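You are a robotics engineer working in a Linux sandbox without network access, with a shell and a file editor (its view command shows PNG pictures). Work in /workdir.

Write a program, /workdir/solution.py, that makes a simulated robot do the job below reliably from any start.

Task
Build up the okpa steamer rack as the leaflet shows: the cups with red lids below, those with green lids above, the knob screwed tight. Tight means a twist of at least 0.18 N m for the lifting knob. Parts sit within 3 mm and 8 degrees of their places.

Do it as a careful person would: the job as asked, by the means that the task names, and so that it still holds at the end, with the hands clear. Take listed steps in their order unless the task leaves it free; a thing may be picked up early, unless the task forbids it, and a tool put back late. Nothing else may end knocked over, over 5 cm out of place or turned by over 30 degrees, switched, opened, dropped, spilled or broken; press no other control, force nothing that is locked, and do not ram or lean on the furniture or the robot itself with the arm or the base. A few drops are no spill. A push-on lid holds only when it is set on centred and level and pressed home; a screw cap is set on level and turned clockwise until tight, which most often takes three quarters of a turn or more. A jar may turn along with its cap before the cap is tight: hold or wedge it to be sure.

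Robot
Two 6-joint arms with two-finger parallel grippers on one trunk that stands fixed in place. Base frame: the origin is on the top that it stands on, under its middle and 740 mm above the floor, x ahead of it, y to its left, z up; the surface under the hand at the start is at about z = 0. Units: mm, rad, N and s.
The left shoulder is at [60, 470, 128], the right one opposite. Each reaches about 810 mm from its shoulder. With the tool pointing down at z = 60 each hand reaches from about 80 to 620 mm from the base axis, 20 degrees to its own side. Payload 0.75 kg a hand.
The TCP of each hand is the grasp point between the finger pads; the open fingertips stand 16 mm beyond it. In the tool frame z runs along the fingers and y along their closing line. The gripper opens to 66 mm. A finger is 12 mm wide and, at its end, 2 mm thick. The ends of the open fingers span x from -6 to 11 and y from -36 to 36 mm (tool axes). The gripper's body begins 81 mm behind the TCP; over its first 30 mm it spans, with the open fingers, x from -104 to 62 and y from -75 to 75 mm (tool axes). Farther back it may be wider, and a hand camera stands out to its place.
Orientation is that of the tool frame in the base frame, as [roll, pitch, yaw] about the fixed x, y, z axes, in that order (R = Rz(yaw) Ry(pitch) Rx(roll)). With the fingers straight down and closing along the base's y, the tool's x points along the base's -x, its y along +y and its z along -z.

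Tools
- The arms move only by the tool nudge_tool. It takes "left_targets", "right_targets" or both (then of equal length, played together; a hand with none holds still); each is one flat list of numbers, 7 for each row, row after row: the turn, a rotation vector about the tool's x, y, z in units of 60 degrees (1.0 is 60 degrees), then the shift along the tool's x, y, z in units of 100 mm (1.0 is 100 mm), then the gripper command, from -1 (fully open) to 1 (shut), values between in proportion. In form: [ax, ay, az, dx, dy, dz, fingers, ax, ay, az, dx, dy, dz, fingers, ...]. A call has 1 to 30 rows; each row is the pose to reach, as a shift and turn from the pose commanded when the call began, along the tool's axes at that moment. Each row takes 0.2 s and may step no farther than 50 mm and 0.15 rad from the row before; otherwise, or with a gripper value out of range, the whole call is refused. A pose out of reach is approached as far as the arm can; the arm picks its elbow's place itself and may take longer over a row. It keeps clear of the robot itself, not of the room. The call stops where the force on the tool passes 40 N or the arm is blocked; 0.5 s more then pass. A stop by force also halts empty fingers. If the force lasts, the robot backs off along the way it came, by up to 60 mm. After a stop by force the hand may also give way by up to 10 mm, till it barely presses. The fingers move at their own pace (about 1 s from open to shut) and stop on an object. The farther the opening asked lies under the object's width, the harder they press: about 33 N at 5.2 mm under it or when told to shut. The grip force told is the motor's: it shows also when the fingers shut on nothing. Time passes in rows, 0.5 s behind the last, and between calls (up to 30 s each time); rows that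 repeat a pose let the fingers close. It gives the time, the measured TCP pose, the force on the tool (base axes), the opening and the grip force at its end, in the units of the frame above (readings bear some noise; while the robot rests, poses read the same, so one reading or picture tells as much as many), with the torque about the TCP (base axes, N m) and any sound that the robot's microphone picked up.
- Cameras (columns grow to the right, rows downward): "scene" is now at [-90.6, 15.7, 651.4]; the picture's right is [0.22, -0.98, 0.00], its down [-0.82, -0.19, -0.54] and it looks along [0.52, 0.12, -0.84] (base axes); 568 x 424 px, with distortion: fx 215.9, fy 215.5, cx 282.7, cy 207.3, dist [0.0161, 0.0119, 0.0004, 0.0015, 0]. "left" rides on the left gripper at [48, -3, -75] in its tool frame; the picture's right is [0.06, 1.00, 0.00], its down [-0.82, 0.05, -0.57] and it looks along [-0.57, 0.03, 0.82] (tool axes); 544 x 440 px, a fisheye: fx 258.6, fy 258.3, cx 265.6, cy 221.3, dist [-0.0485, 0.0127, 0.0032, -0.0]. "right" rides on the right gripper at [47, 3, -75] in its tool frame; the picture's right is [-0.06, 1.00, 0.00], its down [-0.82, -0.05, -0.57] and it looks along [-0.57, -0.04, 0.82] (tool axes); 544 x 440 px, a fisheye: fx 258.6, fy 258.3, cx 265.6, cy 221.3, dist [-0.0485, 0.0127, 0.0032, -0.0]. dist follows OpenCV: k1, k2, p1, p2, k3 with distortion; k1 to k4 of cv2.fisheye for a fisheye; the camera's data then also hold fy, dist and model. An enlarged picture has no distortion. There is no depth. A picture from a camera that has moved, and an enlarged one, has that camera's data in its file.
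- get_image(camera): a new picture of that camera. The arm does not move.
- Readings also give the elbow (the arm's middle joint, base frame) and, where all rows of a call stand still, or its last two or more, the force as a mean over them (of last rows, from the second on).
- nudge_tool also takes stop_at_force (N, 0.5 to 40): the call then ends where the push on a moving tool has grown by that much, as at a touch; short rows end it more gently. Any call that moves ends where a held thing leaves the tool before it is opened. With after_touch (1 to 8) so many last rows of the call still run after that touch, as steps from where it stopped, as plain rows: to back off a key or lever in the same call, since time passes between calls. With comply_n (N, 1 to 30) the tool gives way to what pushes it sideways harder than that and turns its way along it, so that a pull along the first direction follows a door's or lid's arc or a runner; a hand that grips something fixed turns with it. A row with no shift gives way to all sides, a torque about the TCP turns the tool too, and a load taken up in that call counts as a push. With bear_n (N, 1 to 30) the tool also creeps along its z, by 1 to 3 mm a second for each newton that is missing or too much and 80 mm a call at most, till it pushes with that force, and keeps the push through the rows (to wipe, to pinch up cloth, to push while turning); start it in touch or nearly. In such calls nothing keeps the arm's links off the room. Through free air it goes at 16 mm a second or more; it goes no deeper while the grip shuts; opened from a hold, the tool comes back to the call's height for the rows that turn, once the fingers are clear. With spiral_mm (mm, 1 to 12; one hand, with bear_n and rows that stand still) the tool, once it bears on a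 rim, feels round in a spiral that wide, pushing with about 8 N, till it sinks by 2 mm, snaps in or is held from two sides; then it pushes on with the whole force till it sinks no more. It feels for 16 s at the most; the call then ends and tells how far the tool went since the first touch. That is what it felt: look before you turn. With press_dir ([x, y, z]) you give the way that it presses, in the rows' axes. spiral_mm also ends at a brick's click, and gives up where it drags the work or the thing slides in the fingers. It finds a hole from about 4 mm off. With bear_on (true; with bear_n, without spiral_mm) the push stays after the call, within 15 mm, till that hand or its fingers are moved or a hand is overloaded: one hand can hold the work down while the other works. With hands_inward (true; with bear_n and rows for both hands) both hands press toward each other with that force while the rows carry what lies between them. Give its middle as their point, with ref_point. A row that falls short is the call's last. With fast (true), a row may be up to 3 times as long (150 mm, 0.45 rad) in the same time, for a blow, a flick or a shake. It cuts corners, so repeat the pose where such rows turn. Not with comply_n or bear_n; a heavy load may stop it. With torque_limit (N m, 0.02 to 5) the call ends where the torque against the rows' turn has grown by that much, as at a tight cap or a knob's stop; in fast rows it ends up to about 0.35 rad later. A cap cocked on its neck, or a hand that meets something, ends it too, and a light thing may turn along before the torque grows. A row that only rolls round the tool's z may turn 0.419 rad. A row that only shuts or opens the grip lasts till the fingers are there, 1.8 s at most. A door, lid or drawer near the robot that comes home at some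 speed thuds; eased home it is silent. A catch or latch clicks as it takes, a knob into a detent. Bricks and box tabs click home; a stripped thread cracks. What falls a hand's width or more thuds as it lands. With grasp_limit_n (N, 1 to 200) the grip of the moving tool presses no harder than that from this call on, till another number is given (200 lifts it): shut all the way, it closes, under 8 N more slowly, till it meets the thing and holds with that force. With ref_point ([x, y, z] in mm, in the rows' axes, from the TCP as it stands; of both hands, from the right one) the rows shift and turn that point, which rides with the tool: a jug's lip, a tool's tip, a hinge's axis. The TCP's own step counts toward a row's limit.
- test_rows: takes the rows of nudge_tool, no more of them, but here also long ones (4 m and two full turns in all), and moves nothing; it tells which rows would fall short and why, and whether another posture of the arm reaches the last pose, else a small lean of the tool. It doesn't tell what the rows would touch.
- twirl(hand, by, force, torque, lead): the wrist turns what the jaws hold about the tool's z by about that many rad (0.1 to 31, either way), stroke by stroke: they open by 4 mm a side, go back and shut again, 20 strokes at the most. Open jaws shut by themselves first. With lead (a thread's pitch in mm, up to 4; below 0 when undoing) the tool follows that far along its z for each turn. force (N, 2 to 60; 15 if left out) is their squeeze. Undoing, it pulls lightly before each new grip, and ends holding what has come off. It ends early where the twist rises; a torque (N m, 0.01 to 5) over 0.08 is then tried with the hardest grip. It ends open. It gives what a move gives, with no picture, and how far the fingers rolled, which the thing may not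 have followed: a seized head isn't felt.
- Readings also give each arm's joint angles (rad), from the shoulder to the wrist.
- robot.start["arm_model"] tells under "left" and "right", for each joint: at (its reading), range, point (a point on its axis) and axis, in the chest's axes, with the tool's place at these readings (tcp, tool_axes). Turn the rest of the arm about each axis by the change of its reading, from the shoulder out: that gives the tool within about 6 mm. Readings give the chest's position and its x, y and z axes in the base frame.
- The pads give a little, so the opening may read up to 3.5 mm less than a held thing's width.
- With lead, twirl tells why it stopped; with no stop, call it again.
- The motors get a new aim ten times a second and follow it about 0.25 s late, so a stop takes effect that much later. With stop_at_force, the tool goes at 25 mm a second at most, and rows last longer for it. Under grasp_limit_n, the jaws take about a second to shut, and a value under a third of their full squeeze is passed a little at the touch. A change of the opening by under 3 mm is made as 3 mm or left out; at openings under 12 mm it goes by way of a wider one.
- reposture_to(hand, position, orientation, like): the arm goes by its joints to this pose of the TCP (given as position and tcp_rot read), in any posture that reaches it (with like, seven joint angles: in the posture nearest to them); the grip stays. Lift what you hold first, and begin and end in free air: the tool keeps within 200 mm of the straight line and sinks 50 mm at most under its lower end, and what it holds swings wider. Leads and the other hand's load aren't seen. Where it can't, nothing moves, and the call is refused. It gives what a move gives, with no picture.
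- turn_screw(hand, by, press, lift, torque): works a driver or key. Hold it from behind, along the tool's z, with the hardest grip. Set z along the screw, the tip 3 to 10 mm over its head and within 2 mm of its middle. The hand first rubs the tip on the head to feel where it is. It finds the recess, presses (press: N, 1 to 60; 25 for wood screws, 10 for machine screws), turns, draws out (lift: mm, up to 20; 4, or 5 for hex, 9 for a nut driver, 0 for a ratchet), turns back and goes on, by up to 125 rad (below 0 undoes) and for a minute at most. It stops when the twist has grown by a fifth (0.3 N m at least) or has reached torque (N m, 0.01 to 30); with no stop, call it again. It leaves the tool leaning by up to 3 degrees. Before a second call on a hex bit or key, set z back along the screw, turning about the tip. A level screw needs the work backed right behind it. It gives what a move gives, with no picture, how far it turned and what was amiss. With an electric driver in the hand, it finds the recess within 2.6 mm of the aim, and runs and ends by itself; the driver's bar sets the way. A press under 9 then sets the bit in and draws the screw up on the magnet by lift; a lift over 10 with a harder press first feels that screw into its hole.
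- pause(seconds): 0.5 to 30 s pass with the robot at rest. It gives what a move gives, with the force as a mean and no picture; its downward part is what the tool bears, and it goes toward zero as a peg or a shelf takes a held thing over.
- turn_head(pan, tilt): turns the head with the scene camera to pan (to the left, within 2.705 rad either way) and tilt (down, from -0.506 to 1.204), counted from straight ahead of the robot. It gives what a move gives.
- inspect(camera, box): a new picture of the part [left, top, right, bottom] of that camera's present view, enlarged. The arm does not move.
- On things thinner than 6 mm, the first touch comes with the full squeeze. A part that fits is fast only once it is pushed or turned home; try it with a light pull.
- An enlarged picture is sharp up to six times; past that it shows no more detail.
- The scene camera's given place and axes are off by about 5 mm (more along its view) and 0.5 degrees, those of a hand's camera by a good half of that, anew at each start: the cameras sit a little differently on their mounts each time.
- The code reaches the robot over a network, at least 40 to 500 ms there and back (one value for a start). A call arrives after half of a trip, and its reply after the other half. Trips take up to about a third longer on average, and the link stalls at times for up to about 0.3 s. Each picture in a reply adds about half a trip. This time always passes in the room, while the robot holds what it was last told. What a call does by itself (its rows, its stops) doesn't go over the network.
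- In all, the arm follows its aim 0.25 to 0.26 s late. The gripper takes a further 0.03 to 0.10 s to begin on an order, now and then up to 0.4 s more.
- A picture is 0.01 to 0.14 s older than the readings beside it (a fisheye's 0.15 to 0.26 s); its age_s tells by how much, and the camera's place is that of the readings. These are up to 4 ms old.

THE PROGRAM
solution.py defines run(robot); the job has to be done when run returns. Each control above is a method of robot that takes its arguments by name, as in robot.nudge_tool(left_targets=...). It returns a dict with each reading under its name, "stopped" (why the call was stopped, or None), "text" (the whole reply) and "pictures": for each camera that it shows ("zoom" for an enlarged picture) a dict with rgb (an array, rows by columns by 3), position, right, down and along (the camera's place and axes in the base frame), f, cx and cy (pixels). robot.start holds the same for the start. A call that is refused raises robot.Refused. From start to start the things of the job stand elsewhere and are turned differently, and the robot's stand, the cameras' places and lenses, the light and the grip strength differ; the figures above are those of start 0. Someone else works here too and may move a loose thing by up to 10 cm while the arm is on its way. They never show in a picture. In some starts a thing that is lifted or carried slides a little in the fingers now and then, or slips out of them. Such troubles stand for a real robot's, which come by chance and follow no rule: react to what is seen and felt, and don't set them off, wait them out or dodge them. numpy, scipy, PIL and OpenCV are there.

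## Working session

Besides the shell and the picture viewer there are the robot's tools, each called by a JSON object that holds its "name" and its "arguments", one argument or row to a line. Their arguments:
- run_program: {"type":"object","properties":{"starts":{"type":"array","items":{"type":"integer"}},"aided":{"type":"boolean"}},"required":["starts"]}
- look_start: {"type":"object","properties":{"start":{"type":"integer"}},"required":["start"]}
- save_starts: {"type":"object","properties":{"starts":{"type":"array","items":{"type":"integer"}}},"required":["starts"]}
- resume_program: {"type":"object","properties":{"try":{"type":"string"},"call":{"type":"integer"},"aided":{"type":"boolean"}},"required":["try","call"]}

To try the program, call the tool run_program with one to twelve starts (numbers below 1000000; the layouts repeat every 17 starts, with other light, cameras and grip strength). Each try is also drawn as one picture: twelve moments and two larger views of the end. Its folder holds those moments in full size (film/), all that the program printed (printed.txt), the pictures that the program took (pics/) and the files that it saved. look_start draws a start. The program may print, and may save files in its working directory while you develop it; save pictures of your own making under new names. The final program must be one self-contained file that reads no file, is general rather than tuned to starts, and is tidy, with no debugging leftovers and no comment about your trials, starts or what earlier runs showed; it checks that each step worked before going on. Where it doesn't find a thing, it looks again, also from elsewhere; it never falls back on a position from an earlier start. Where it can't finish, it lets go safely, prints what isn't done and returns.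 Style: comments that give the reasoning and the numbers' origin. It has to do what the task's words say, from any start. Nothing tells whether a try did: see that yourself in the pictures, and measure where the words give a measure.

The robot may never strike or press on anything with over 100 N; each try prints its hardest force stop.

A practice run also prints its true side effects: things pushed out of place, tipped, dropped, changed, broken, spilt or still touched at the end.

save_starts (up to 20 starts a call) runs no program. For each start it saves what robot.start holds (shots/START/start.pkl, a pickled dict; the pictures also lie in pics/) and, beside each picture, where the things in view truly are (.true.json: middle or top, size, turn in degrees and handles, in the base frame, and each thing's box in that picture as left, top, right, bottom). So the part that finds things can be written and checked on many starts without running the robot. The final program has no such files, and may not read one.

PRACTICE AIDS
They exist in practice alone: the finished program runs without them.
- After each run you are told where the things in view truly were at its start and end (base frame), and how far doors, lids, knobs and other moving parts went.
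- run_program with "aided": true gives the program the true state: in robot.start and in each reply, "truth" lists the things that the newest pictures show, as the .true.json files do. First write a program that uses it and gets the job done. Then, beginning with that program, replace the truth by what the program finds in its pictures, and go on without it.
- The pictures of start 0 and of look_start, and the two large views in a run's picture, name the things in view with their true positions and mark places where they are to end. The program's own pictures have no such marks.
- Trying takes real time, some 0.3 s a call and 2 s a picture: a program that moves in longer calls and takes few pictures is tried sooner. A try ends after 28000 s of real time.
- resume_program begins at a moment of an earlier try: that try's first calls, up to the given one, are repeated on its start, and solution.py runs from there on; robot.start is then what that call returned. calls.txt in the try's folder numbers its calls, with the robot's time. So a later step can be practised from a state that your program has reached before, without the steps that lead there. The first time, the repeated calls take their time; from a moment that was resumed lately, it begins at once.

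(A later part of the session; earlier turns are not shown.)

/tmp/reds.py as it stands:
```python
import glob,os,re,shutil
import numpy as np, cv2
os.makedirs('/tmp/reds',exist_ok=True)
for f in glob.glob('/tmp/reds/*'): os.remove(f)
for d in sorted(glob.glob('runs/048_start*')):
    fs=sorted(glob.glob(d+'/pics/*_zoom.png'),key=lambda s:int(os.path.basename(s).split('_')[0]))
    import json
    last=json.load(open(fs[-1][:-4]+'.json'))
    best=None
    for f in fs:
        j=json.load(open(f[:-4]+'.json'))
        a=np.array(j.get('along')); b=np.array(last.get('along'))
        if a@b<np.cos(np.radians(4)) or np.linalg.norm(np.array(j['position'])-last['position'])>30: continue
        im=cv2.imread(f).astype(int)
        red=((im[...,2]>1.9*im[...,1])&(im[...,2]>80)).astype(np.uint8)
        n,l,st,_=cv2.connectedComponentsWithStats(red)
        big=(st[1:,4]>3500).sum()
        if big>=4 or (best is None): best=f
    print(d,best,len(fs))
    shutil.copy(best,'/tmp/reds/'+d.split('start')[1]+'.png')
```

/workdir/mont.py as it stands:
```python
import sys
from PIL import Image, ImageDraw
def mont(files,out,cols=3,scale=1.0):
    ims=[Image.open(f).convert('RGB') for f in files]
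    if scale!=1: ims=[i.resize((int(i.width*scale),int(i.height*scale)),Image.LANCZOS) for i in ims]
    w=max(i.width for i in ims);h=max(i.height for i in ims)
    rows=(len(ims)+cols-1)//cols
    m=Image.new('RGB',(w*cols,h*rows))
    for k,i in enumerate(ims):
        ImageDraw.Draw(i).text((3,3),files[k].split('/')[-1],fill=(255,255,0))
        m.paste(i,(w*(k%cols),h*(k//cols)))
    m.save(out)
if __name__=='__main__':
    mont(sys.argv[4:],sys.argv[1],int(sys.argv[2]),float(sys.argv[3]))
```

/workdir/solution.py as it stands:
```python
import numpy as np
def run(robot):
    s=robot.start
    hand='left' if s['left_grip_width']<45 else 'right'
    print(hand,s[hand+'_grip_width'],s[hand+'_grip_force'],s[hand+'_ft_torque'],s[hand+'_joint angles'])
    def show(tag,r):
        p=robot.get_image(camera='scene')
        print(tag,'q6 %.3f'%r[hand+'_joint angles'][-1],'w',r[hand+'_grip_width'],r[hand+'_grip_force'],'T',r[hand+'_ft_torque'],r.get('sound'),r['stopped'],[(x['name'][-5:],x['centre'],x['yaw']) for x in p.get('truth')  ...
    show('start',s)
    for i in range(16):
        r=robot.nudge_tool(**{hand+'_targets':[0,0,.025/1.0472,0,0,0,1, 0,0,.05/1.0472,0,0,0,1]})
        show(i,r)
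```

View /tmp/m2.png

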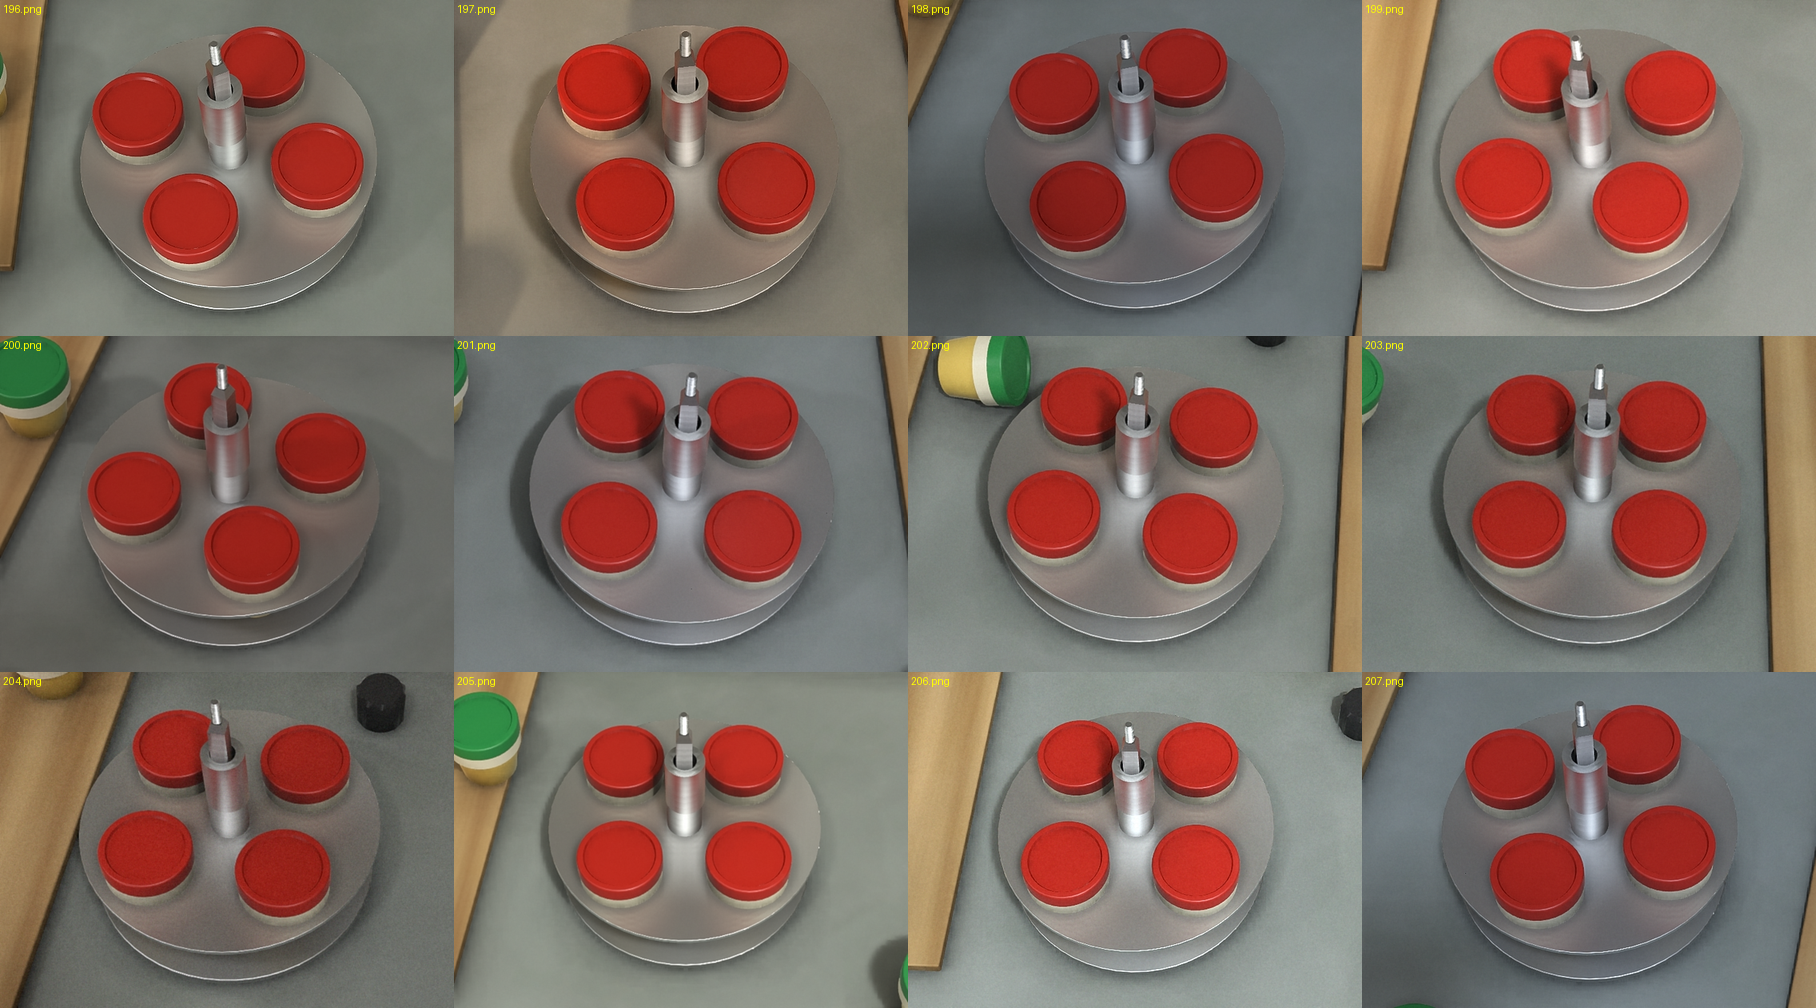

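{"name": "resume_program", "arguments": {
  "try": "048_start201",
  "call": 613,
  "aided": true
}}

```text
start 201: the program ran to its end; ended at 925 s after 33 calls; force stops 0; side effects: steam knob is still touched; picture: runs/049_start201/film.png
truly, at the start (base frame, mm): steamer stand middle [278.0, -52.0, 80.0], turned 86.0 degrees; steamer tier middle [479.0, 303.0, 24.0], turned -93.0 degrees; red okpa cup middle [51.0, 294.0, 26.0], turned -108.0 degrees; red okpa cup middle [273.0, -316.0, 35.0], turned -119.0 degrees; red okpa cup middle [130.0, 148.0, 26.0], turned 23.0 degrees; red okpa cup middle [469.0, -228.0, 35.0], turned -173.0 degrees; steamer tier middle [494.0, -395.0, 24.0], turned 88.0 degrees; green okpa cup middle [233.0, -442.0, 35.0], turned 88.0 degrees; green okpa cup middle [274.0, 382.0, 35.0], turned -11.0 degrees; green okpa cup middle [126.0, -212.0, 26.0], turned -110.0 degrees; green okpa cup middle [366.0, 112.0, 35.0], turned 40.0 degrees; spacer sleeve middle [460.0, 75.0, 13.0], turned -2.0 degrees; lifting knob middle [466.0, -57.0, 14.0], turned 9.0 degrees; yellow t-shirt middle [300.0, 544.0, 35.0], its own corners (two of the hem, then the upper outer ends) [[295.0, 463.0, 2.0], [277.0, 539.0, 1.0], [398.0, 560.0, 1.0], [227.0, 483.0, 3.0]], the middle of its top edge [353.0, 636.0, 2.0], 17% lying open; right cup board middle [358.0, -343.0, 5.0], turned -92.0 degrees; left cup board middle [360.0, 250.0, 5.0], turned -90.0 degrees
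truly, at the end (base frame, mm): steamer stand middle [279.0, -50.0, 80.0], turned 86.0 degrees; steamer tier middle [279.0, -50.0, 60.0], turned 175.0 degrees; red okpa cup middle [233.0, -88.0, 44.0], turned -51.0 degrees; red okpa cup middle [240.0, -5.0, 44.0], turned 36.0 degrees; red okpa cup middle [316.0, -96.0, 44.0], turned -152.0 degrees; steamer tier middle [279.0, -51.0, 130.0], turned 175.0 degrees; green okpa cup middle [318.0, -96.0, 114.0], turned 136.0 degrees; green okpa cup middle [325.0, -12.0, 114.0], turned 23.0 degrees; green okpa cup middle [235.0, -89.0, 114.0], turned -114.0 degrees; green okpa cup middle [241.0, -5.0, 114.0], turned 31.0 degrees; spacer sleeve middle [279.0, -51.0, 95.0], turned -24.0 degrees; lifting knob middle [279.0, -50.0, 159.0], turned -4.0 degrees; yellow t-shirt middle [300.0, 544.0, 35.0], its own corners (two of the hem, then the upper outer ends) [[295.0, 463.0, 2.0], [277.0, 539.0, 1.0], [398.0, 560.0, 1.0], [227.0, 483.0, 3.0]], the middle of its top edge [353.0, 636.0, 2.0], 17% lying open; left cup board middle [360.0, 250.0, 5.0], turned -90.0 degrees; right cup board middle [358.0, -343.0, 5.0], turned -92.0 degrees; steamer leaflet middle [640.0, -50.0, 133.0], turned -90.0 degrees
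right 34.7 24.3 [-0.12, 0.05, 0.09] [1.115, 0.417, 0.0, 1.201, -0.044, 1.511, -0.75]
start q6 -0.750 w 34.7 24.3 T [-0.12, 0.05, 0.09] None None [('stand', [279.0, -50.0, 80.0], 86.0), (' knob', [279.0, -50.0, 159.0], 9.0)]
0 q6 -0.714 w 34.7 24.8 T [0.01, 0.09, 0.37] None None [('stand', [279.0, -50.0, 80.0], 86.0), (' knob', [279.0, -50.0, 159.0], 7.0)]
1 q6 -0.670 w 34.7 24.4 T [-0.12, 0.27, 0.39] None None [('stand', [279.0, -50.0, 80.0], 86.0), (' knob', [279.0, -50.0, 159.0], 4.0)]
2 q6 -0.618 w 34.7 24.4 T [0.13, 0.09, 0.42] None None [('stand', [279.0, -50.0, 80.0], 86.0), (' knob', [279.0, -50.0, 159.0], 2.0)]
3 q6 -0.569 w 34.7 24.7 T [0.18, -0.02, 0.41] None None [('stand', [279.0, -50.0, 80.0], 86.0), (' knob', [279.0, -50.0, 159.0], 1.0)]
4 q6 -0.515 w 34.7 25.4 T [-0.17, 0.11, 0.34] None None [('stand', [279.0, -50.0, 80.0], 86.0), (' knob', [279.0, -50.0, 159.0], 1.0)]
5 q6 -0.461 w 34.7 25.1 T [-0.21, 0.12, 0.31] None None [('stand', [279.0, -50.0, 80.0], 86.0), (' knob', [279.0, -50.0, 159.0], 1.0)]
6 q6 -0.407 w 34.7 24.9 T [0.21, -0.02, 0.24] None None [('stand', [279.0, -50.0, 80.0], 86.0), (' knob', [279.0, -50.0, 159.0], 0.0)]
7 q6 -0.353 w 34.3 24.0 T [0.02, 0.02, 0.12] None None [('stand', [279.0, -50.0, 80.0], 86.0), (' knob', [279.0, -50.0, 159.0], 0.0)]
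8 q6 -0.307 w 33.9 22.8 T [-0.06, 0.01, 0.14] None None [('stand', [279.0, -50.0, 80.0], 86.0), (' knob', [279.0, -50.0, 159.0], 0.0)]
9 q6 -0.257 w 33.5 22.2 T [-0.05, -0.02, 0.11] None None [('stand', [279.0, -50.0, 80.0], 86.0), (' knob', [279.0, -50.0, 159.0], 0.0)]
10 q6 -0.213 w 33.5 21.0 T [-0.19, 0.12, 0.27] None None [('stand', [279.0, -50.0, 80.0], 86.0), (' knob', [279.0, -50.0, 159.0], 0.0)]
11 q6 -0.168 w 33.5 21.5 T [0.02, 0.07, 0.34] None None [('stand', [279.0, -50.0, 80.0], 86.0), (' knob', [279.0, -50.0, 159.0], 0.0)]
12 q6 -0.122 w 33.5 21.0 T [0.13, -0.04, 0.47] None None [('stand', [279.0, -50.0, 80.0], 86.0), (' knob', [279.0, -50.0, 159.0], 0.0)]
13 q6 -0.077 w 33.5 21.0 T [0.0, 0.02, 0.48] None None [('stand', [279.0, -50.0, 80.0], 86.0), (' knob', [279.0, -50.0, 159.0], -2.0)]
14 q6 -0.030 w 33.5 22.7 T [0.18, 0.01, 0.51] None None [('stand', [279.0, -50.0, 80.0], 86.0), (' knob', [279.0, -50.0, 159.0], -4.0)]
15 q6 0.024 w 33.9 22.0 T [0.11, -0.08, 0.48] None None [('stand', [279.0, -50.0, 80.0], 86.0), (' knob', [279.0, -50.0, 159.0], -4.0)]
```

```bash
cd /workdir; cp /tmp/sol_clean_048.py solution.py; md5sum solution.py runs/048_start196/solution.py
```

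```text
fef1371d1989dd7011b3089f4c91c62c  solution.py
fef1371d1989dd7011b3089f4c91c62c  runs/048_start196/solution.py
```

{"name": "run_program", "arguments": {
  "starts": [208,209,210,211,212,213,214,215,216,217,218,219]
}}

```text
start 208: the program ran to its end; ended at 979 s after 657 calls; force stops 0; side effects: none; picture: runs/050_start208/film.png
truly, at the start (base frame, mm): steamer stand middle [330.0, 50.0, 80.0], turned -90.0 degrees; steamer tier middle [418.0, 390.0, 24.0], turned -90.0 degrees; red okpa cup middle [32.0, 301.0, 26.0], turned -176.0 degrees; red okpa cup middle [270.0, -268.0, 35.0], turned 149.0 degrees; red okpa cup middle [130.0, 233.0, 26.0], turned 121.0 degrees; red okpa cup middle [483.0, 55.0, 26.0], turned -9.0 degrees; steamer tier middle [479.0, -290.0, 24.0], turned -5.0 degrees; green okpa cup middle [238.0, -353.0, 35.0], turned 90.0 degrees; green okpa cup middle [265.0, 377.0, 35.0], turned 63.0 degrees; green okpa cup middle [152.0, -110.0, 25.0], turned -99.0 degrees; green okpa cup middle [330.0, 189.0, 30.0], turned 33.0 degrees; spacer sleeve middle [489.0, 143.0, 20.0], turned -111.0 degrees; lifting knob middle [507.0, -134.0, 23.0], turned 110.0 degrees; steamer leaflet middle [640.0, 50.0, 133.0], turned -90.0 degrees; right cup board middle [360.0, -250.0, 5.0], turned -90.0 degrees; left cup board middle [360.0, 350.0, 5.0], turned -90.0 degrees
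truly, at the end (base frame, mm): steamer stand middle [331.0, 49.0, 80.0], turned -90.0 degrees; steamer tier middle [331.0, 49.0, 60.0], turned 180.0 degrees; red okpa cup middle [374.0, 90.0, 44.0], turned -139.0 degrees; red okpa cup middle [373.0, 7.0, 44.0], turned 134.0 degrees; red okpa cup middle [290.0, 92.0, 44.0], turned 139.0 degrees; red okpa cup middle [289.0, 7.0, 44.0], turned 2.0 degrees; steamer tier middle [331.0, 50.0, 130.0], turned 90.0 degrees; green okpa cup middle [289.0, 9.0, 114.0], turned 65.0 degrees; green okpa cup middle [289.0, 92.0, 114.0], turned 28.0 degrees; green okpa cup middle [372.0, 9.0, 114.0], turned -175.0 degrees; green okpa cup middle [372.0, 91.0, 114.0], turned 37.0 degrees; lifting knob middle [331.0, 49.0, 159.0], turned 130.0 degrees; yellow t-shirt middle [300.0, 644.0, 35.0], its own corners (two of the hem, then the upper outer ends) [[295.0, 563.0, 2.0], [277.0, 639.0, 1.0], [398.0, 660.0, 1.0], [227.0, 583.0, 3.0]], the middle of its top edge [353.0, 736.0, 2.0], 17% lying open; left cup board middle [360.0, 350.0, 5.0], turned -90.0 degrees; right cup board middle [360.0, -250.0, 5.0], turned -90.0 degrees
Looking again: the left arm stopped short: stopped in row 6 (left hand): the held thing left the tool; the commanded pose is now the measured one.
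Looking again: the red cup is no longer where it was.
Looking again: the left arm stopped short: stopped in row 7 (left hand): the held thing left the tool; the commanded pose is now the measured one.
The rack is built and its knob is tight.

start 209: the program ran to its end; ended at 815 s after 601 calls; force stops 0; side effects: none; picture: runs/050_start209/film.png
truly, at the start (base frame, mm): steamer stand middle [323.0, 22.0, 80.0], turned -105.0 degrees; steamer tier middle [434.0, 389.0, 24.0], turned 167.0 degrees; red okpa cup middle [259.0, 260.0, 35.0], turned 30.0 degrees; red okpa cup middle [238.0, -265.0, 35.0], turned 130.0 degrees; red okpa cup middle [256.0, 375.0, 35.0], turned 170.0 degrees; red okpa cup middle [493.0, -44.0, 26.0], turned -97.0 degrees; steamer tier middle [467.0, -346.0, 24.0], turned -25.0 degrees; green okpa cup middle [211.0, -366.0, 35.0], turned 149.0 degrees; green okpa cup middle [103.0, 263.0, 26.0], turned 91.0 degrees; green okpa cup middle [238.0, -177.0, 35.0], turned 170.0 degrees; green okpa cup middle [359.0, 167.0, 25.0], turned 3.0 degrees; spacer sleeve middle [491.0, 50.0, 20.0], turned 0.0 degrees; lifting knob middle [461.0, -153.0, 23.0], turned -94.0 degrees; yellow t-shirt middle [300.0, 644.0, 35.0], its own corners (two of the hem, then the upper outer ends) [[295.0, 563.0, 2.0], [277.0, 639.0, 1.0], [398.0, 660.0, 1.0], [227.0, 583.0, 3.0]], the middle of its top edge [353.0, 736.0, 2.0], 17% lying open; right cup board middle [360.0, -250.0, 5.0], turned -90.0 degrees; left cup board middle [360.0, 350.0, 5.0], turned -90.0 degrees
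truly, at the end (base frame, mm): steamer stand middle [322.0, 23.0, 80.0], turned -106.0 degrees; steamer tier middle [322.0, 23.0, 60.0], turned 73.0 degrees; red okpa cup middle [294.0, 75.0, 44.0], turned 20.0 degrees; red okpa cup middle [270.0, -6.0, 44.0], turned -176.0 degrees; red okpa cup middle [374.0, 52.0, 44.0], turned 168.0 degrees; red okpa cup middle [351.0, -28.0, 44.0], turned -51.0 degrees; steamer tier middle [322.0, 23.0, 130.0], turned 73.0 degrees; green okpa cup middle [350.0, -29.0, 114.0], turned 119.0 degrees; green okpa cup middle [295.0, 76.0, 114.0], turned 113.0 degrees; green okpa cup middle [270.0, -6.0, 114.0], turned 176.0 degrees; green okpa cup middle [374.0, 51.0, 114.0], turned -116.0 degrees; lifting knob middle [322.0, 23.0, 159.0], turned -102.0 degrees; left cup board middle [360.0, 350.0, 5.0], turned -90.0 degrees; yellow t-shirt middle [300.0, 644.0, 35.0], its own corners (two of the hem, then the upper outer ends) [[295.0, 563.0, 2.0], [277.0, 639.0, 1.0], [398.0, 660.0, 1.0], [227.0, 583.0, 3.0]], the middle of its top edge [353.0, 736.0, 2.0], 17% lying open; right cup board middle [360.0, -250.0, 5.0], turned -90.0 degrees
Looking again: the left arm stopped short: stopped in row 8 (left hand): the held thing left the tool; the commanded pose is now the measured one.
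The rack is built and its knob is tight.

start 210: the program ran to its end; ended at 775 s after 592 calls; force stops 0; side effects: none; picture: runs/050_start210/film.png
truly, at the start (base frame, mm): steamer stand middle [268.0, 22.0, 80.0], turned 4.0 degrees; steamer tier middle [461.0, 390.0, 24.0], turned 92.0 degrees; red okpa cup middle [249.0, 438.0, 35.0], turned -176.0 degrees; red okpa cup middle [238.0, -265.0, 35.0], turned 130.0 degrees; red okpa cup middle [205.0, 220.0, 35.0], turned -25.0 degrees; red okpa cup middle [352.0, -146.0, 35.0], turned 21.0 degrees; steamer tier middle [469.0, -350.0, 24.0], turned 126.0 degrees; green okpa cup middle [238.0, -353.0, 35.0], turned 90.0 degrees; green okpa cup middle [85.0, 284.0, 26.0], turned 80.0 degrees; green okpa cup middle [92.0, -111.0, 26.0], turned -44.0 degrees; green okpa cup middle [322.0, 240.0, 35.0], turned -146.0 degrees; spacer sleeve middle [469.0, 148.0, 20.0], turned -48.0 degrees; lifting knob middle [481.0, -13.0, 14.0], turned 110.0 degrees; right cup board middle [360.0, -250.0, 5.0], turned -90.0 degrees; steamer leaflet middle [643.0, 51.0, 133.0], turned -89.0 degrees; left cup board middle [350.0, 346.0, 5.0], turned -86.0 degrees
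truly, at the end (base frame, mm): steamer stand middle [270.0, 23.0, 80.0], turned 4.0 degrees; steamer tier middle [270.0, 23.0, 60.0], turned 4.0 degrees; red okpa cup middle [314.0, -16.0, 44.0], turned 80.0 degrees; red okpa cup middle [226.0, 61.0, 44.0], turned -24.0 degrees; red okpa cup middle [232.0, -22.0, 44.0], turned 36.0 degrees; steamer tier middle [270.0, 22.0, 130.0], turned -176.0 degrees; green okpa cup middle [315.0, -16.0, 114.0], turned 69.0 degrees; green okpa cup middle [308.0, 66.0, 114.0], turned 61.0 degrees; green okpa cup middle [230.0, -22.0, 114.0], turned -70.0 degrees; green okpa cup middle [226.0, 61.0, 114.0], turned -167.0 degrees; lifting knob middle [270.0, 23.0, 159.0], turned 98.0 degrees; yellow t-shirt middle [300.0, 644.0, 35.0], its own corners (two of the hem, then the upper outer ends) [[295.0, 563.0, 2.0], [277.0, 639.0, 1.0], [398.0, 661.0, 1.0], [227.0, 583.0, 3.0]], the middle of its top edge [352.0, 736.0, 2.0], 17% lying open; left cup board middle [350.0, 346.0, 5.0], turned -86.0 degrees; right cup board middle [360.0, -250.0, 5.0], turned -90.0 degrees
Looking again: the red cup is no longer where it was.
The rack is built and its knob is tight.

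start 211: the program ran to its end; ended at 848 s after 584 calls; force stops 0; side effects: none; picture: runs/050_start211/film.png
truly, at the start (base frame, mm): steamer stand middle [346.0, -25.0, 80.0], turned 157.0 degrees; steamer tier middle [454.0, 297.0, 24.0], turned 2.0 degrees; red okpa cup middle [23.0, 119.0, 26.0], turned 49.0 degrees; red okpa cup middle [260.0, -372.0, 35.0], turned 11.0 degrees; red okpa cup middle [235.0, 216.0, 35.0], turned -68.0 degrees; red okpa cup middle [323.0, -168.0, 25.0], turned 172.0 degrees; steamer tier middle [496.0, -401.0, 24.0], turned -101.0 degrees; green okpa cup middle [267.0, -460.0, 35.0], turned 58.0 degrees; green okpa cup middle [79.0, 289.0, 26.0], turned 94.0 degrees; green okpa cup middle [136.0, -237.0, 26.0], turned 48.0 degrees; green okpa cup middle [324.0, 147.0, 35.0], turned -150.0 degrees; spacer sleeve middle [498.0, 72.0, 20.0], turned -76.0 degrees; lifting knob middle [409.0, -225.0, 23.0], turned -126.0 degrees; left cup board middle [360.0, 250.0, 5.0], turned -90.0 degrees; right cup board middle [360.0, -350.0, 5.0], turned -90.0 degrees; steamer leaflet middle [636.0, -53.0, 133.0], turned -91.0 degrees
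truly, at the end (base frame, mm): steamer stand middle [395.0, -43.0, 80.0], turned 157.0 degrees; steamer tier middle [395.0, -43.0, 130.0], turned -113.0 degrees; red okpa cup middle [418.0, -98.0, 44.0], turned 5.0 degrees; red okpa cup middle [340.0, -66.0, 44.0], turned 61.0 degrees; red okpa cup middle [374.0, 12.0, 44.0], turned -107.0 degrees; steamer tier middle [395.0, -44.0, 60.0], turned -23.0 degrees; green okpa cup middle [418.0, -99.0, 114.0], turned -173.0 degrees; green okpa cup middle [449.0, -21.0, 114.0], turned -141.0 degrees; green okpa cup middle [341.0, -66.0, 114.0], turned -80.0 degrees; green okpa cup middle [374.0, 11.0, 114.0], turned 177.0 degrees; lifting knob middle [395.0, -43.0, 159.0], turned -165.0 degrees; yellow t-shirt middle [300.0, 544.0, 35.0], its own corners (two of the hem, then the upper outer ends) [[295.0, 463.0, 2.0], [277.0, 539.0, 1.0], [398.0, 561.0, 1.0], [227.0, 483.0, 3.0]], the middle of its top edge [352.0, 636.0, 2.0], 17% lying open; right cup board middle [360.0, -350.0, 5.0], turned -90.0 degrees; left cup board middle [360.0, 250.0, 5.0], turned -90.0 degrees
The rack is built and its knob is tight.

start 212: the program ran to its end; ended at 974 s after 641 calls; force stops 0; side effects: none; picture: runs/050_start212/film.png
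truly, at the start (base frame, mm): steamer stand middle [333.0, 128.0, 80.0], turned 104.0 degrees; steamer tier middle [499.0, 429.0, 24.0], turned 7.0 degrees; red okpa cup middle [241.0, 535.0, 35.0], turned -50.0 degrees; red okpa cup middle [238.0, -215.0, 35.0], turned 130.0 degrees; red okpa cup middle [91.0, 258.0, 26.0], turned 162.0 degrees; red okpa cup middle [479.0, -117.0, 35.0], turned 55.0 degrees; steamer tier middle [412.0, -316.0, 24.0], turned -4.0 degrees; green okpa cup middle [238.0, -303.0, 35.0], turned 90.0 degrees; green okpa cup middle [225.0, 431.0, 35.0], turned 162.0 degrees; green okpa cup middle [163.0, -71.0, 25.0], turned 95.0 degrees; green okpa cup middle [495.0, 53.0, 26.0], turned -85.0 degrees; spacer sleeve middle [484.0, 188.0, 20.0], turned -42.0 degrees; lifting knob middle [477.0, -20.0, 14.0], turned 160.0 degrees; right cup board middle [360.0, -200.0, 5.0], turned -90.0 degrees; steamer leaflet middle [640.0, 100.0, 133.0], turned -90.0 degrees; left cup board middle [336.0, 405.0, 5.0], turned -91.0 degrees
truly, at the end (base frame, mm): steamer stand middle [335.0, 126.0, 80.0], turned 103.0 degrees; steamer tier middle [334.0, 127.0, 60.0], turned -77.0 degrees; red okpa cup middle [384.0, 96.0, 44.0], turned 42.0 degrees; red okpa cup middle [284.0, 158.0, 44.0], turned 156.0 degrees; red okpa cup middle [304.0, 76.0, 44.0], turned 87.0 degrees; steamer tier middle [335.0, 127.0, 130.0], turned 103.0 degrees; green okpa cup middle [304.0, 76.0, 114.0], turned 158.0 degrees; green okpa cup middle [365.0, 178.0, 114.0], turned 124.0 degrees; green okpa cup middle [385.0, 96.0, 114.0], turned 45.0 degrees; green okpa cup middle [285.0, 157.0, 114.0], turned -153.0 degrees; lifting knob middle [335.0, 126.0, 159.0],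 turned 128.0 degrees; left cup board middle [336.0, 405.0, 5.0], turned -91.0 degrees; yellow t-shirt middle [300.0, 694.0, 35.0], its own corners (two of the hem, then the upper outer ends) [[295.0, 613.0, 2.0], [277.0, 689.0, 1.0], [398.0, 710.0, 1.0], [227.0, 633.0, 3.0]], the middle of its top edge [353.0, 786.0, 2.0], 17% lying open; right cup board middle [360.0, -200.0, 5.0], turned -90.0 degrees
Looking again: the red cup is no longer where it was.
Looking again: the right arm stopped short: stopped in row 8 (right hand): the held thing left the tool; the commanded pose is now the measured one.
The rack is built and its knob is tight.

start 213: the program ran to its end; ended at 741 s after 595 calls; force stops 0; side effects: none; picture: runs/050_start213/film.png
truly, at the start (base frame, mm): steamer stand middle [269.0, 68.0, 80.0], turned 27.0 degrees; steamer tier middle [504.0, 415.0, 24.0], turned 2.0 degrees; red okpa cup middle [273.0, 478.0, 35.0], turned 149.0 degrees; red okpa cup middle [230.0, -259.0, 35.0], turned 129.0 degrees; red okpa cup middle [170.0, 246.0, 26.0], turned 46.0 degrees; red okpa cup middle [348.0, -65.0, 25.0], turned 179.0 degrees; steamer tier middle [419.0, -391.0, 24.0], turned 95.0 degrees; green okpa cup middle [229.0, -347.0, 35.0], turned 89.0 degrees; green okpa cup middle [81.0, 299.0, 26.0], turned -96.0 degrees; green okpa cup middle [233.0, -135.0, 35.0], turned 164.0 degrees; green okpa cup middle [329.0, 248.0, 35.0], turned -149.0 degrees; spacer sleeve middle [466.0, -19.0, 20.0], turned 60.0 degrees; lifting knob middle [498.0, -116.0, 23.0], turned 149.0 degrees; right cup board middle [353.0, -245.0, 5.0], turned -91.0 degrees; steamer leaflet middle [641.0, 76.0, 133.0], turned -91.0 degrees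; left cup board middle [363.0, 352.0, 5.0], turned -89.0 degrees
truly, at the end (base frame, mm): steamer stand middle [270.0, 70.0, 80.0], turned 27.0 degrees; steamer tier middle [270.0, 70.0, 130.0], turned -64.0 degrees; red okpa cup middle [326.0, 52.0, 44.0], turned 93.0 degrees; red okpa cup middle [252.0, 13.0, 44.0], turned -179.0 degrees; red okpa cup middle [215.0, 88.0, 44.0], turned 121.0 degrees; steamer tier middle [270.0, 70.0, 60.0], turned -153.0 degrees; green okpa cup middle [327.0, 50.0, 114.0], turned 64.0 degrees; green okpa cup middle [215.0, 89.0, 114.0], turned -85.0 degrees; green okpa cup middle [252.0, 14.0, 114.0], turned -173.0 degrees; green okpa cup middle [289.0, 126.0, 114.0], turned -172.0 degrees; lifting knob middle [270.0, 70.0, 159.0], turned 152.0 degrees; left cup board middle [363.0, 352.0, 5.0], turned -89.0 degrees; yellow t-shirt middle [300.0, 644.0, 35.0], its own corners (two of the hem, then the upper outer ends) [[295.0, 563.0, 2.0], [277.0, 639.0, 1.0], [398.0, 660.0, 1.0], [227.0, 583.0, 3.0]], the middle of its top edge [353.0, 736.0, 2.0], 17% lying open; right cup board middle [353.0, -245.0, 5.0], turned -91.0 degrees
The rack is built and its knob is tight.

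start 214: the program ran to its end; ended at 816 s after 626 calls; force stops 0; side effects: none; picture: runs/050_start214/film.png
truly, at the start (base frame, mm): steamer stand middle [274.0, -39.0, 80.0], turned 4.0 degrees; steamer tier middle [444.0, 298.0, 24.0], turned -180.0 degrees; red okpa cup middle [276.0, 244.0, 35.0], turned -113.0 degrees; red okpa cup middle [240.0, -367.0, 35.0], turned -142.0 degrees; red okpa cup middle [33.0, 331.0, 26.0], turned 79.0 degrees; red okpa cup middle [356.0, -228.0, 35.0], turned 2.0 degrees; steamer tier middle [445.0, -404.0, 24.0], turned -12.0 degrees; green okpa cup middle [252.0, -459.0, 35.0], turned -115.0 degrees; green okpa cup middle [75.0, 167.0, 26.0], turned 152.0 degrees; green okpa cup middle [211.0, -223.0, 35.0], turned -95.0 degrees; green okpa cup middle [365.0, 134.0, 35.0], turned -30.0 degrees; spacer sleeve middle [489.0, 77.0, 20.0], turned 175.0 degrees; lifting knob middle [489.0, 4.0, 14.0], turned -97.0 degrees; yellow t-shirt middle [300.0, 544.0, 35.0], its own corners (two of the hem, then the upper outer ends) [[295.0, 463.0, 2.0], [277.0, 539.0, 1.0], [398.0, 560.0, 1.0], [227.0, 483.0, 3.0]], the middle of its top edge [353.0, 636.0, 2.0], 17% lying open; right cup board middle [347.0, -340.0, 5.0], turned -90.0 degrees; left cup board middle [365.0, 256.0, 5.0], turned -89.0 degrees
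truly, at the end (base frame, mm): steamer stand middle [275.0, -38.0, 80.0], turned 3.0 degrees; steamer tier middle [275.0, -38.0, 130.0], turned 93.0 degrees; red okpa cup middle [231.0, 2.0, 44.0], turned -149.0 degrees; red okpa cup middle [318.0, -78.0, 44.0], turned -124.0 degrees; red okpa cup middle [236.0, -82.0, 44.0], turned 25.0 degrees; steamer tier middle [275.0, -38.0, 60.0], turned 93.0 degrees; green okpa cup middle [320.0, -76.0, 114.0], turned -12.0 degrees; green okpa cup middle [315.0, 6.0, 114.0], turned -131.0 degrees; green okpa cup middle [236.0, -82.0, 114.0], turned -94.0 degrees; green okpa cup middle [232.0, 1.0, 114.0], turned -48.0 degrees; lifting knob middle [275.0, -38.0, 159.0], turned -144.0 degrees; yellow t-shirt middle [300.0, 544.0, 35.0], its own corners (two of the hem, then the upper outer ends) [[295.0, 463.0, 2.0], [277.0, 539.0, 1.0], [398.0, 560.0, 1.0], [227.0, 483.0, 3.0]], the middle of its top edge [353.0, 636.0, 2.0], 17% lying open; right cup board middle [347.0, -340.0, 5.0], turned -90.0 degrees; left cup board middle [365.0, 256.0, 5.0], turned -89.0 degrees
Looking again: the right arm stopped short: stopped in row 8 (right hand): the held thing left the tool; the commanded pose is now the measured one.
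The rack is built and its knob is tight.

start 215: the program ran to its end; ended at 823 s after 663 calls; force stops 0; side effects: none; picture: runs/050_start215/film.png
truly, at the start (base frame, mm): steamer stand middle [290.0, 144.0, 80.0], turned -64.0 degrees; steamer tier middle [418.0, 490.0, 24.0], turned -90.0 degrees; red okpa cup middle [260.0, 553.0, 35.0], turned -15.0 degrees; red okpa cup middle [238.0, -165.0, 35.0], turned 130.0 degrees; red okpa cup middle [207.0, 445.0, 35.0], turned 96.0 degrees; red okpa cup middle [336.0, -55.0, 35.0], turned -119.0 degrees; steamer tier middle [425.0, -267.0, 24.0], turned 103.0 degrees; green okpa cup middle [107.0, -245.0, 26.0], turned 24.0 degrees; green okpa cup middle [135.0, 338.0, 26.0], turned 176.0 degrees; green okpa cup middle [112.0, -34.0, 26.0], turned -1.0 degrees; green okpa cup middle [412.0, 333.0, 35.0], turned 83.0 degrees; spacer sleeve middle [484.0, 73.0, 20.0], turned 156.0 degrees; lifting knob middle [506.0, -28.0, 23.0], turned -68.0 degrees; right cup board middle [360.0, -150.0, 5.0], turned -90.0 degrees; steamer leaflet middle [649.0, 124.0, 133.0], turned -90.0 degrees; left cup board middle [360.0, 450.0, 5.0], turned -90.0 degrees
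truly, at the end (base frame, mm): steamer stand middle [290.0, 143.0, 80.0], turned -64.0 degrees; steamer tier middle [290.0, 143.0, 60.0], turned -153.0 degrees; red okpa cup middle [234.0, 162.0, 44.0], turned -91.0 degrees; red okpa cup middle [346.0, 126.0, 44.0], turned 88.0 degrees; red okpa cup middle [272.0, 87.0, 44.0], turned -142.0 degrees; steamer tier middle [291.0, 143.0, 130.0], turned -154.0 degrees; green okpa cup middle [346.0, 125.0, 114.0], turned 25.0 degrees; green okpa cup middle [235.0, 163.0, 114.0], turned 175.0 degrees; green okpa cup middle [270.0, 88.0, 114.0], turned 20.0 degrees; green okpa cup middle [311.0, 198.0, 114.0], turned 51.0 degrees; lifting knob middle [290.0, 143.0, 159.0], turned -54.0 degrees; left cup board middle [360.0, 450.0, 5.0], turned -90.0 degrees; yellow t-shirt middle [300.0, 744.0, 35.0], its own corners (two of the hem, then the upper outer ends) [[295.0, 663.0, 2.0], [277.0, 739.0, 1.0], [398.0, 761.0, 1.0], [227.0, 683.0, 3.0]], the middle of its top edge [352.0, 836.0, 2.0], 17% lying open; right cup board middle [360.0, -150.0, 5.0], turned -90.0 degrees
Looking again: the right arm stopped short: stopped in row 5 (right hand): the held thing left the tool; the commanded pose is now the measured one.
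Looking again: the left arm stopped short: stopped in row 8 (left hand): the held thing left the tool; the commanded pose is now the measured one.
Looking again: the right arm stopped short: stopped in row 6 (right hand): the held thing left the tool; the commanded pose is now the measured one.
The rack is built and its knob is tight.

start 216: the program ran to its end; ended at 908 s after 639 calls; force stops 0; side effects: none; picture: runs/050_start216/film.png
truly, at the start (base frame, mm): steamer stand middle [271.0, 97.0, 80.0], turned 176.0 degrees; steamer tier middle [396.0, 396.0, 24.0], turned 93.0 degrees; red okpa cup middle [204.0, 465.0, 35.0], turned 103.0 degrees; red okpa cup middle [20.0, -296.0, 26.0], turned 34.0 degrees; red okpa cup middle [66.0, 237.0, 26.0], turned 124.0 degrees; red okpa cup middle [444.0, -90.0, 25.0], turned -176.0 degrees; steamer tier middle [485.0, -333.0, 24.0], turned 95.0 degrees; green okpa cup middle [261.0, -362.0, 35.0], turned 149.0 degrees; green okpa cup middle [238.0, 379.0, 35.0], turned 130.0 degrees; green okpa cup middle [258.0, -261.0, 35.0], turned -175.0 degrees; green okpa cup middle [482.0, -22.0, 26.0], turned -22.0 degrees; spacer sleeve middle [325.0, 266.0, 29.0], turned 6.0 degrees; lifting knob middle [499.0, 116.0, 14.0], turned 27.0 degrees; right cup board middle [355.0, -281.0, 5.0], turned -91.0 degrees; steamer leaflet middle [647.0, 47.0, 133.0], turned -89.0 degrees; left cup board middle [360.0, 365.0, 5.0], turned -90.0 degrees
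truly, at the end (base frame, mm): steamer stand middle [272.0, 95.0, 80.0], turned 176.0 degrees; steamer tier middle [272.0, 95.0, 60.0], turned 85.0 degrees; red okpa cup middle [309.0, 50.0, 44.0], turned -119.0 degrees; red okpa cup middle [227.0, 58.0, 44.0], turned 144.0 degrees; red okpa cup middle [234.0, 140.0, 44.0], turned 124.0 degrees; steamer tier middle [272.0, 95.0, 130.0], turned 176.0 degrees; green okpa cup middle [310.0, 51.0, 114.0], turned 141.0 degrees; green okpa cup middle [233.0, 139.0, 114.0], turned 98.0 degrees; green okpa cup middle [316.0, 134.0, 114.0], turned -118.0 degrees; green okpa cup middle [227.0, 58.0, 114.0], turned 5.0 degrees; lifting knob middle [272.0, 95.0, 159.0], turned -16.0 degrees; left cup board middle [360.0, 365.0, 5.0], turned -90.0 degrees; yellow t-shirt middle [300.0, 644.0, 35.0], its own corners (two of the hem, then the upper outer ends) [[295.0, 563.0, 2.0], [277.0, 639.0, 1.0], [398.0, 661.0, 1.0], [227.0, 583.0, 3.0]], the middle of its top edge [352.0, 736.0, 2.0], 17% lying open; right cup board middle [355.0, -281.0, 5.0], turned -91.0 degrees
Looking again: the left arm stopped short: stopped in row 10 (left hand): the held thing left the tool; the commanded pose is now the measured one.
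The rack is built and its knob is tight.

start 217: the program ran to its end; ended at 910 s after 660 calls; force stops 0; side effects: none; picture: runs/050_start217/film.png
truly, at the start (base frame, mm): steamer stand middle [328.0, 171.0, 80.0], turned 166.0 degrees; steamer tier middle [418.0, 490.0, 24.0], turned -90.0 degrees; red okpa cup middle [152.0, 603.0, 25.0], turned 16.0 degrees; red okpa cup middle [238.0, -165.0, 35.0], turned 130.0 degrees; red okpa cup middle [275.0, 341.0, 35.0], turned -50.0 degrees; red okpa cup middle [334.0, 45.0, 25.0], turned -165.0 degrees; steamer tier middle [443.0, -248.0, 24.0], turned -59.0 degrees; green okpa cup middle [151.0, -267.0, 26.0], turned -146.0 degrees; green okpa cup middle [144.0, 312.0, 26.0], turned -174.0 degrees; green okpa cup middle [154.0, -16.0, 25.0], turned -117.0 degrees; green okpa cup middle [380.0, 328.0, 35.0], turned 93.0 degrees; spacer sleeve middle [490.0, 205.0, 20.0], turned -113.0 degrees; lifting knob middle [464.0, -53.0, 23.0], turned -39.0 degrees; right cup board middle [360.0, -150.0, 5.0], turned -90.0 degrees; steamer leaflet middle [640.0, 245.0, 133.0], turned -89.0 degrees; left cup board middle [360.0, 450.0, 5.0], turned -90.0 degrees
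truly, at the end (base frame, mm): steamer stand middle [331.0, 169.0, 80.0], turned 166.0 degrees; steamer tier middle [331.0, 169.0, 60.0], turned -103.0 degrees; red okpa cup middle [280.0, 138.0, 44.0], turned -151.0 degrees; red okpa cup middle [301.0, 220.0, 44.0], turned -70.0 degrees; red okpa cup middle [361.0, 119.0, 44.0], turned -167.0 degrees; steamer tier middle [331.0, 169.0, 130.0], turned 75.0 degrees; green okpa cup middle [362.0, 118.0, 114.0], turned 83.0 degrees; green okpa cup middle [281.0, 140.0, 114.0], turned -172.0 degrees; green okpa cup middle [382.0, 198.0, 114.0], turned -57.0 degrees; green okpa cup middle [301.0, 220.0, 114.0], turned 75.0 degrees; lifting knob middle [331.0, 169.0, 159.0], turned -52.0 degrees; left cup board middle [360.0, 450.0, 5.0], turned -90.0 degrees; yellow t-shirt middle [300.0, 744.0, 35.0], its own corners (two of the hem, then the upper outer ends) [[295.0, 663.0, 2.0], [277.0, 739.0, 1.0], [398.0, 760.0, 1.0], [227.0, 683.0, 3.0]], the middle of its top edge [353.0, 836.0, 2.0], 17% lying open; right cup board middle [360.0, -150.0, 5.0], turned -90.0 degrees; steamer leaflet middle [640.0, 245.0, 133.0], turned -89.0 degrees
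The rack is built and its knob is tight.

start 218: the program ran to its end; ended at 707 s after 538 calls; force stops 0; side effects: none; picture: runs/050_start218/film.png
truly, at the start (base frame, mm): steamer stand middle [278.0, -51.0, 80.0], turned 86.0 degrees; steamer tier middle [479.0, 303.0, 24.0], turned -93.0 degrees; red okpa cup middle [51.0, 294.0, 26.0], turned -108.0 degrees; red okpa cup middle [273.0, -316.0, 35.0], turned -118.0 degrees; red okpa cup middle [130.0, 148.0, 26.0], turned 23.0 degrees; red okpa cup middle [469.0, -228.0, 35.0], turned -173.0 degrees; steamer tier middle [494.0, -395.0, 24.0], turned 88.0 degrees; green okpa cup middle [233.0, -442.0, 35.0], turned 88.0 degrees; green okpa cup middle [274.0, 382.0, 35.0], turned -11.0 degrees; green okpa cup middle [126.0, -212.0, 26.0], turned -110.0 degrees; green okpa cup middle [366.0, 112.0, 35.0], turned 40.0 degrees; spacer sleeve middle [460.0, 75.0, 13.0], turned -2.0 degrees; lifting knob middle [466.0, -56.0, 14.0], turned 9.0 degrees; yellow t-shirt middle [300.0, 544.0, 35.0], its own corners (two of the hem, then the upper outer ends) [[295.0, 463.0, 2.0], [277.0, 539.0, 1.0], [398.0, 561.0, 1.0], [227.0, 483.0, 3.0]], the middle of its top edge [352.0, 636.0, 2.0], 17% lying open; left cup board middle [360.0, 250.0, 5.0], turned -90.0 degrees; right cup board middle [358.0, -343.0, 5.0], turned -92.0 degrees
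truly, at the end (base frame, mm): steamer stand middle [278.0, -50.0, 80.0], turned 86.0 degrees; steamer tier middle [278.0, -50.0, 60.0], turned 176.0 degrees; red okpa cup middle [324.0, -11.0, 44.0], turned -12.0 degrees; red okpa cup middle [234.0, -90.0, 44.0], turned -48.0 degrees; red okpa cup middle [239.0, -6.0, 44.0], turned 45.0 degrees; red okpa cup middle [317.0, -96.0, 44.0], turned -153.0 degrees; steamer tier middle [279.0, -50.0, 130.0], turned 175.0 degrees; green okpa cup middle [316.0, -95.0, 114.0], turned 132.0 degrees; green okpa cup middle [324.0, -13.0, 114.0], turned 20.0 degrees; green okpa cup middle [234.0, -88.0, 114.0], turned -98.0 degrees; green okpa cup middle [241.0, -6.0, 114.0], turned 28.0 degrees; lifting knob middle [278.0, -50.0, 159.0], turned -4.0 degrees; yellow t-shirt middle [300.0, 544.0, 35.0], its own corners (two of the hem, then the upper outer ends) [[295.0, 463.0, 2.0], [277.0, 539.0, 1.0], [398.0, 561.0, 1.0], [227.0, 483.0, 3.0]], the middle of its top edge [352.0, 636.0, 2.0], 17% lying open; right cup board middle [358.0, -343.0, 5.0], turned -92.0 degrees; left cup board middle [360.0, 250.0, 5.0], turned -90.0 degrees
The rack is built and its knob is tight.

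start 219: the program ran to its end; ended at 956 s after 594 calls; force stops 0; side effects: none; picture: runs/050_start219/film.png
truly, at the start (base frame, mm): steamer stand middle [307.0, 41.0, 80.0], turned 86.0 degrees; steamer tier middle [448.0, 381.0, 24.0], turned 175.0 degrees; red okpa cup middle [101.0, 221.0, 26.0], turned 45.0 degrees; red okpa cup middle [239.0, -245.0, 35.0], turned 128.0 degrees; red okpa cup middle [268.0, 343.0, 35.0], turned -140.0 degrees; red okpa cup middle [475.0, 61.0, 26.0], turned -18.0 degrees; steamer tier middle [485.0, -301.0, 24.0], turned -65.0 degrees; green okpa cup middle [264.0, -350.0, 35.0], turned 124.0 degrees; green okpa cup middle [158.0, 351.0, 26.0], turned -103.0 degrees; green okpa cup middle [242.0, -157.0, 35.0], turned 168.0 degrees; green okpa cup middle [404.0, 163.0, 25.0], turned 180.0 degrees; spacer sleeve middle [472.0, 138.0, 20.0], turned 141.0 degrees; lifting knob middle [488.0, -38.0, 14.0], turned -126.0 degrees; right cup board middle [361.0, -234.0, 5.0], turned -92.0 degrees; steamer leaflet middle [640.0, 50.0, 133.0], turned -90.0 degrees; left cup board middle [360.0, 350.0, 5.0], turned -90.0 degrees
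truly, at the end (base frame, mm): steamer stand middle [308.0, 42.0, 80.0], turned 86.0 degrees; steamer tier middle [307.0, 41.0, 130.0], turned 86.0 degrees; red okpa cup middle [269.0, 86.0, 44.0], turned 67.0 degrees; red okpa cup middle [346.0, -2.0, 44.0], turned 106.0 degrees; red okpa cup middle [264.0, 3.0, 44.0], turned -164.0 degrees; steamer tier middle [308.0, 41.0, 60.0], turned -3.0 degrees; green okpa cup middle [345.0, -3.0, 114.0], turned 83.0 degrees; green okpa cup middle [268.0, 87.0, 114.0], turned -110.0 degrees; green okpa cup middle [263.0, 3.0, 114.0], turned 171.0 degrees; green okpa cup middle [351.0, 80.0, 114.0], turned -144.0 degrees; lifting knob middle [308.0, 42.0, 159.0], turned -127.0 degrees; left cup board middle [360.0, 350.0, 5.0], turned -90.0 degrees; yellow t-shirt middle [300.0, 644.0, 35.0], its own corners (two of the hem, then the upper outer ends) [[295.0, 563.0, 2.0], [277.0, 639.0, 1.0], [398.0, 661.0, 1.0], [227.0, 583.0, 3.0]], the middle of its top edge [352.0, 736.0, 2.0], 17% lying open; right cup board middle [361.0, -234.0, 5.0], turned -92.0 degrees
The rack is built and its knob is tight.
```

```bash
cd /workdir; rm -rf /tmp/ends; mkdir /tmp/ends; for d in runs/050_start*; do cp $(ls $d/pics/*_zoom.png|sort -V|tail -1) /tmp/ends/${d##*start}.png; done; python3 mont.py /tmp/m.png 4 0.8 /tmp/ends/*.png; sed -i 's/048_start/050_start/' /tmp/reds.py; python3 /tmp/reds.py >/dev/null; python3 mont.py /tmp/m2.png 4 0.8 /tmp/reds/*.png
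```

```text
(no output)
```

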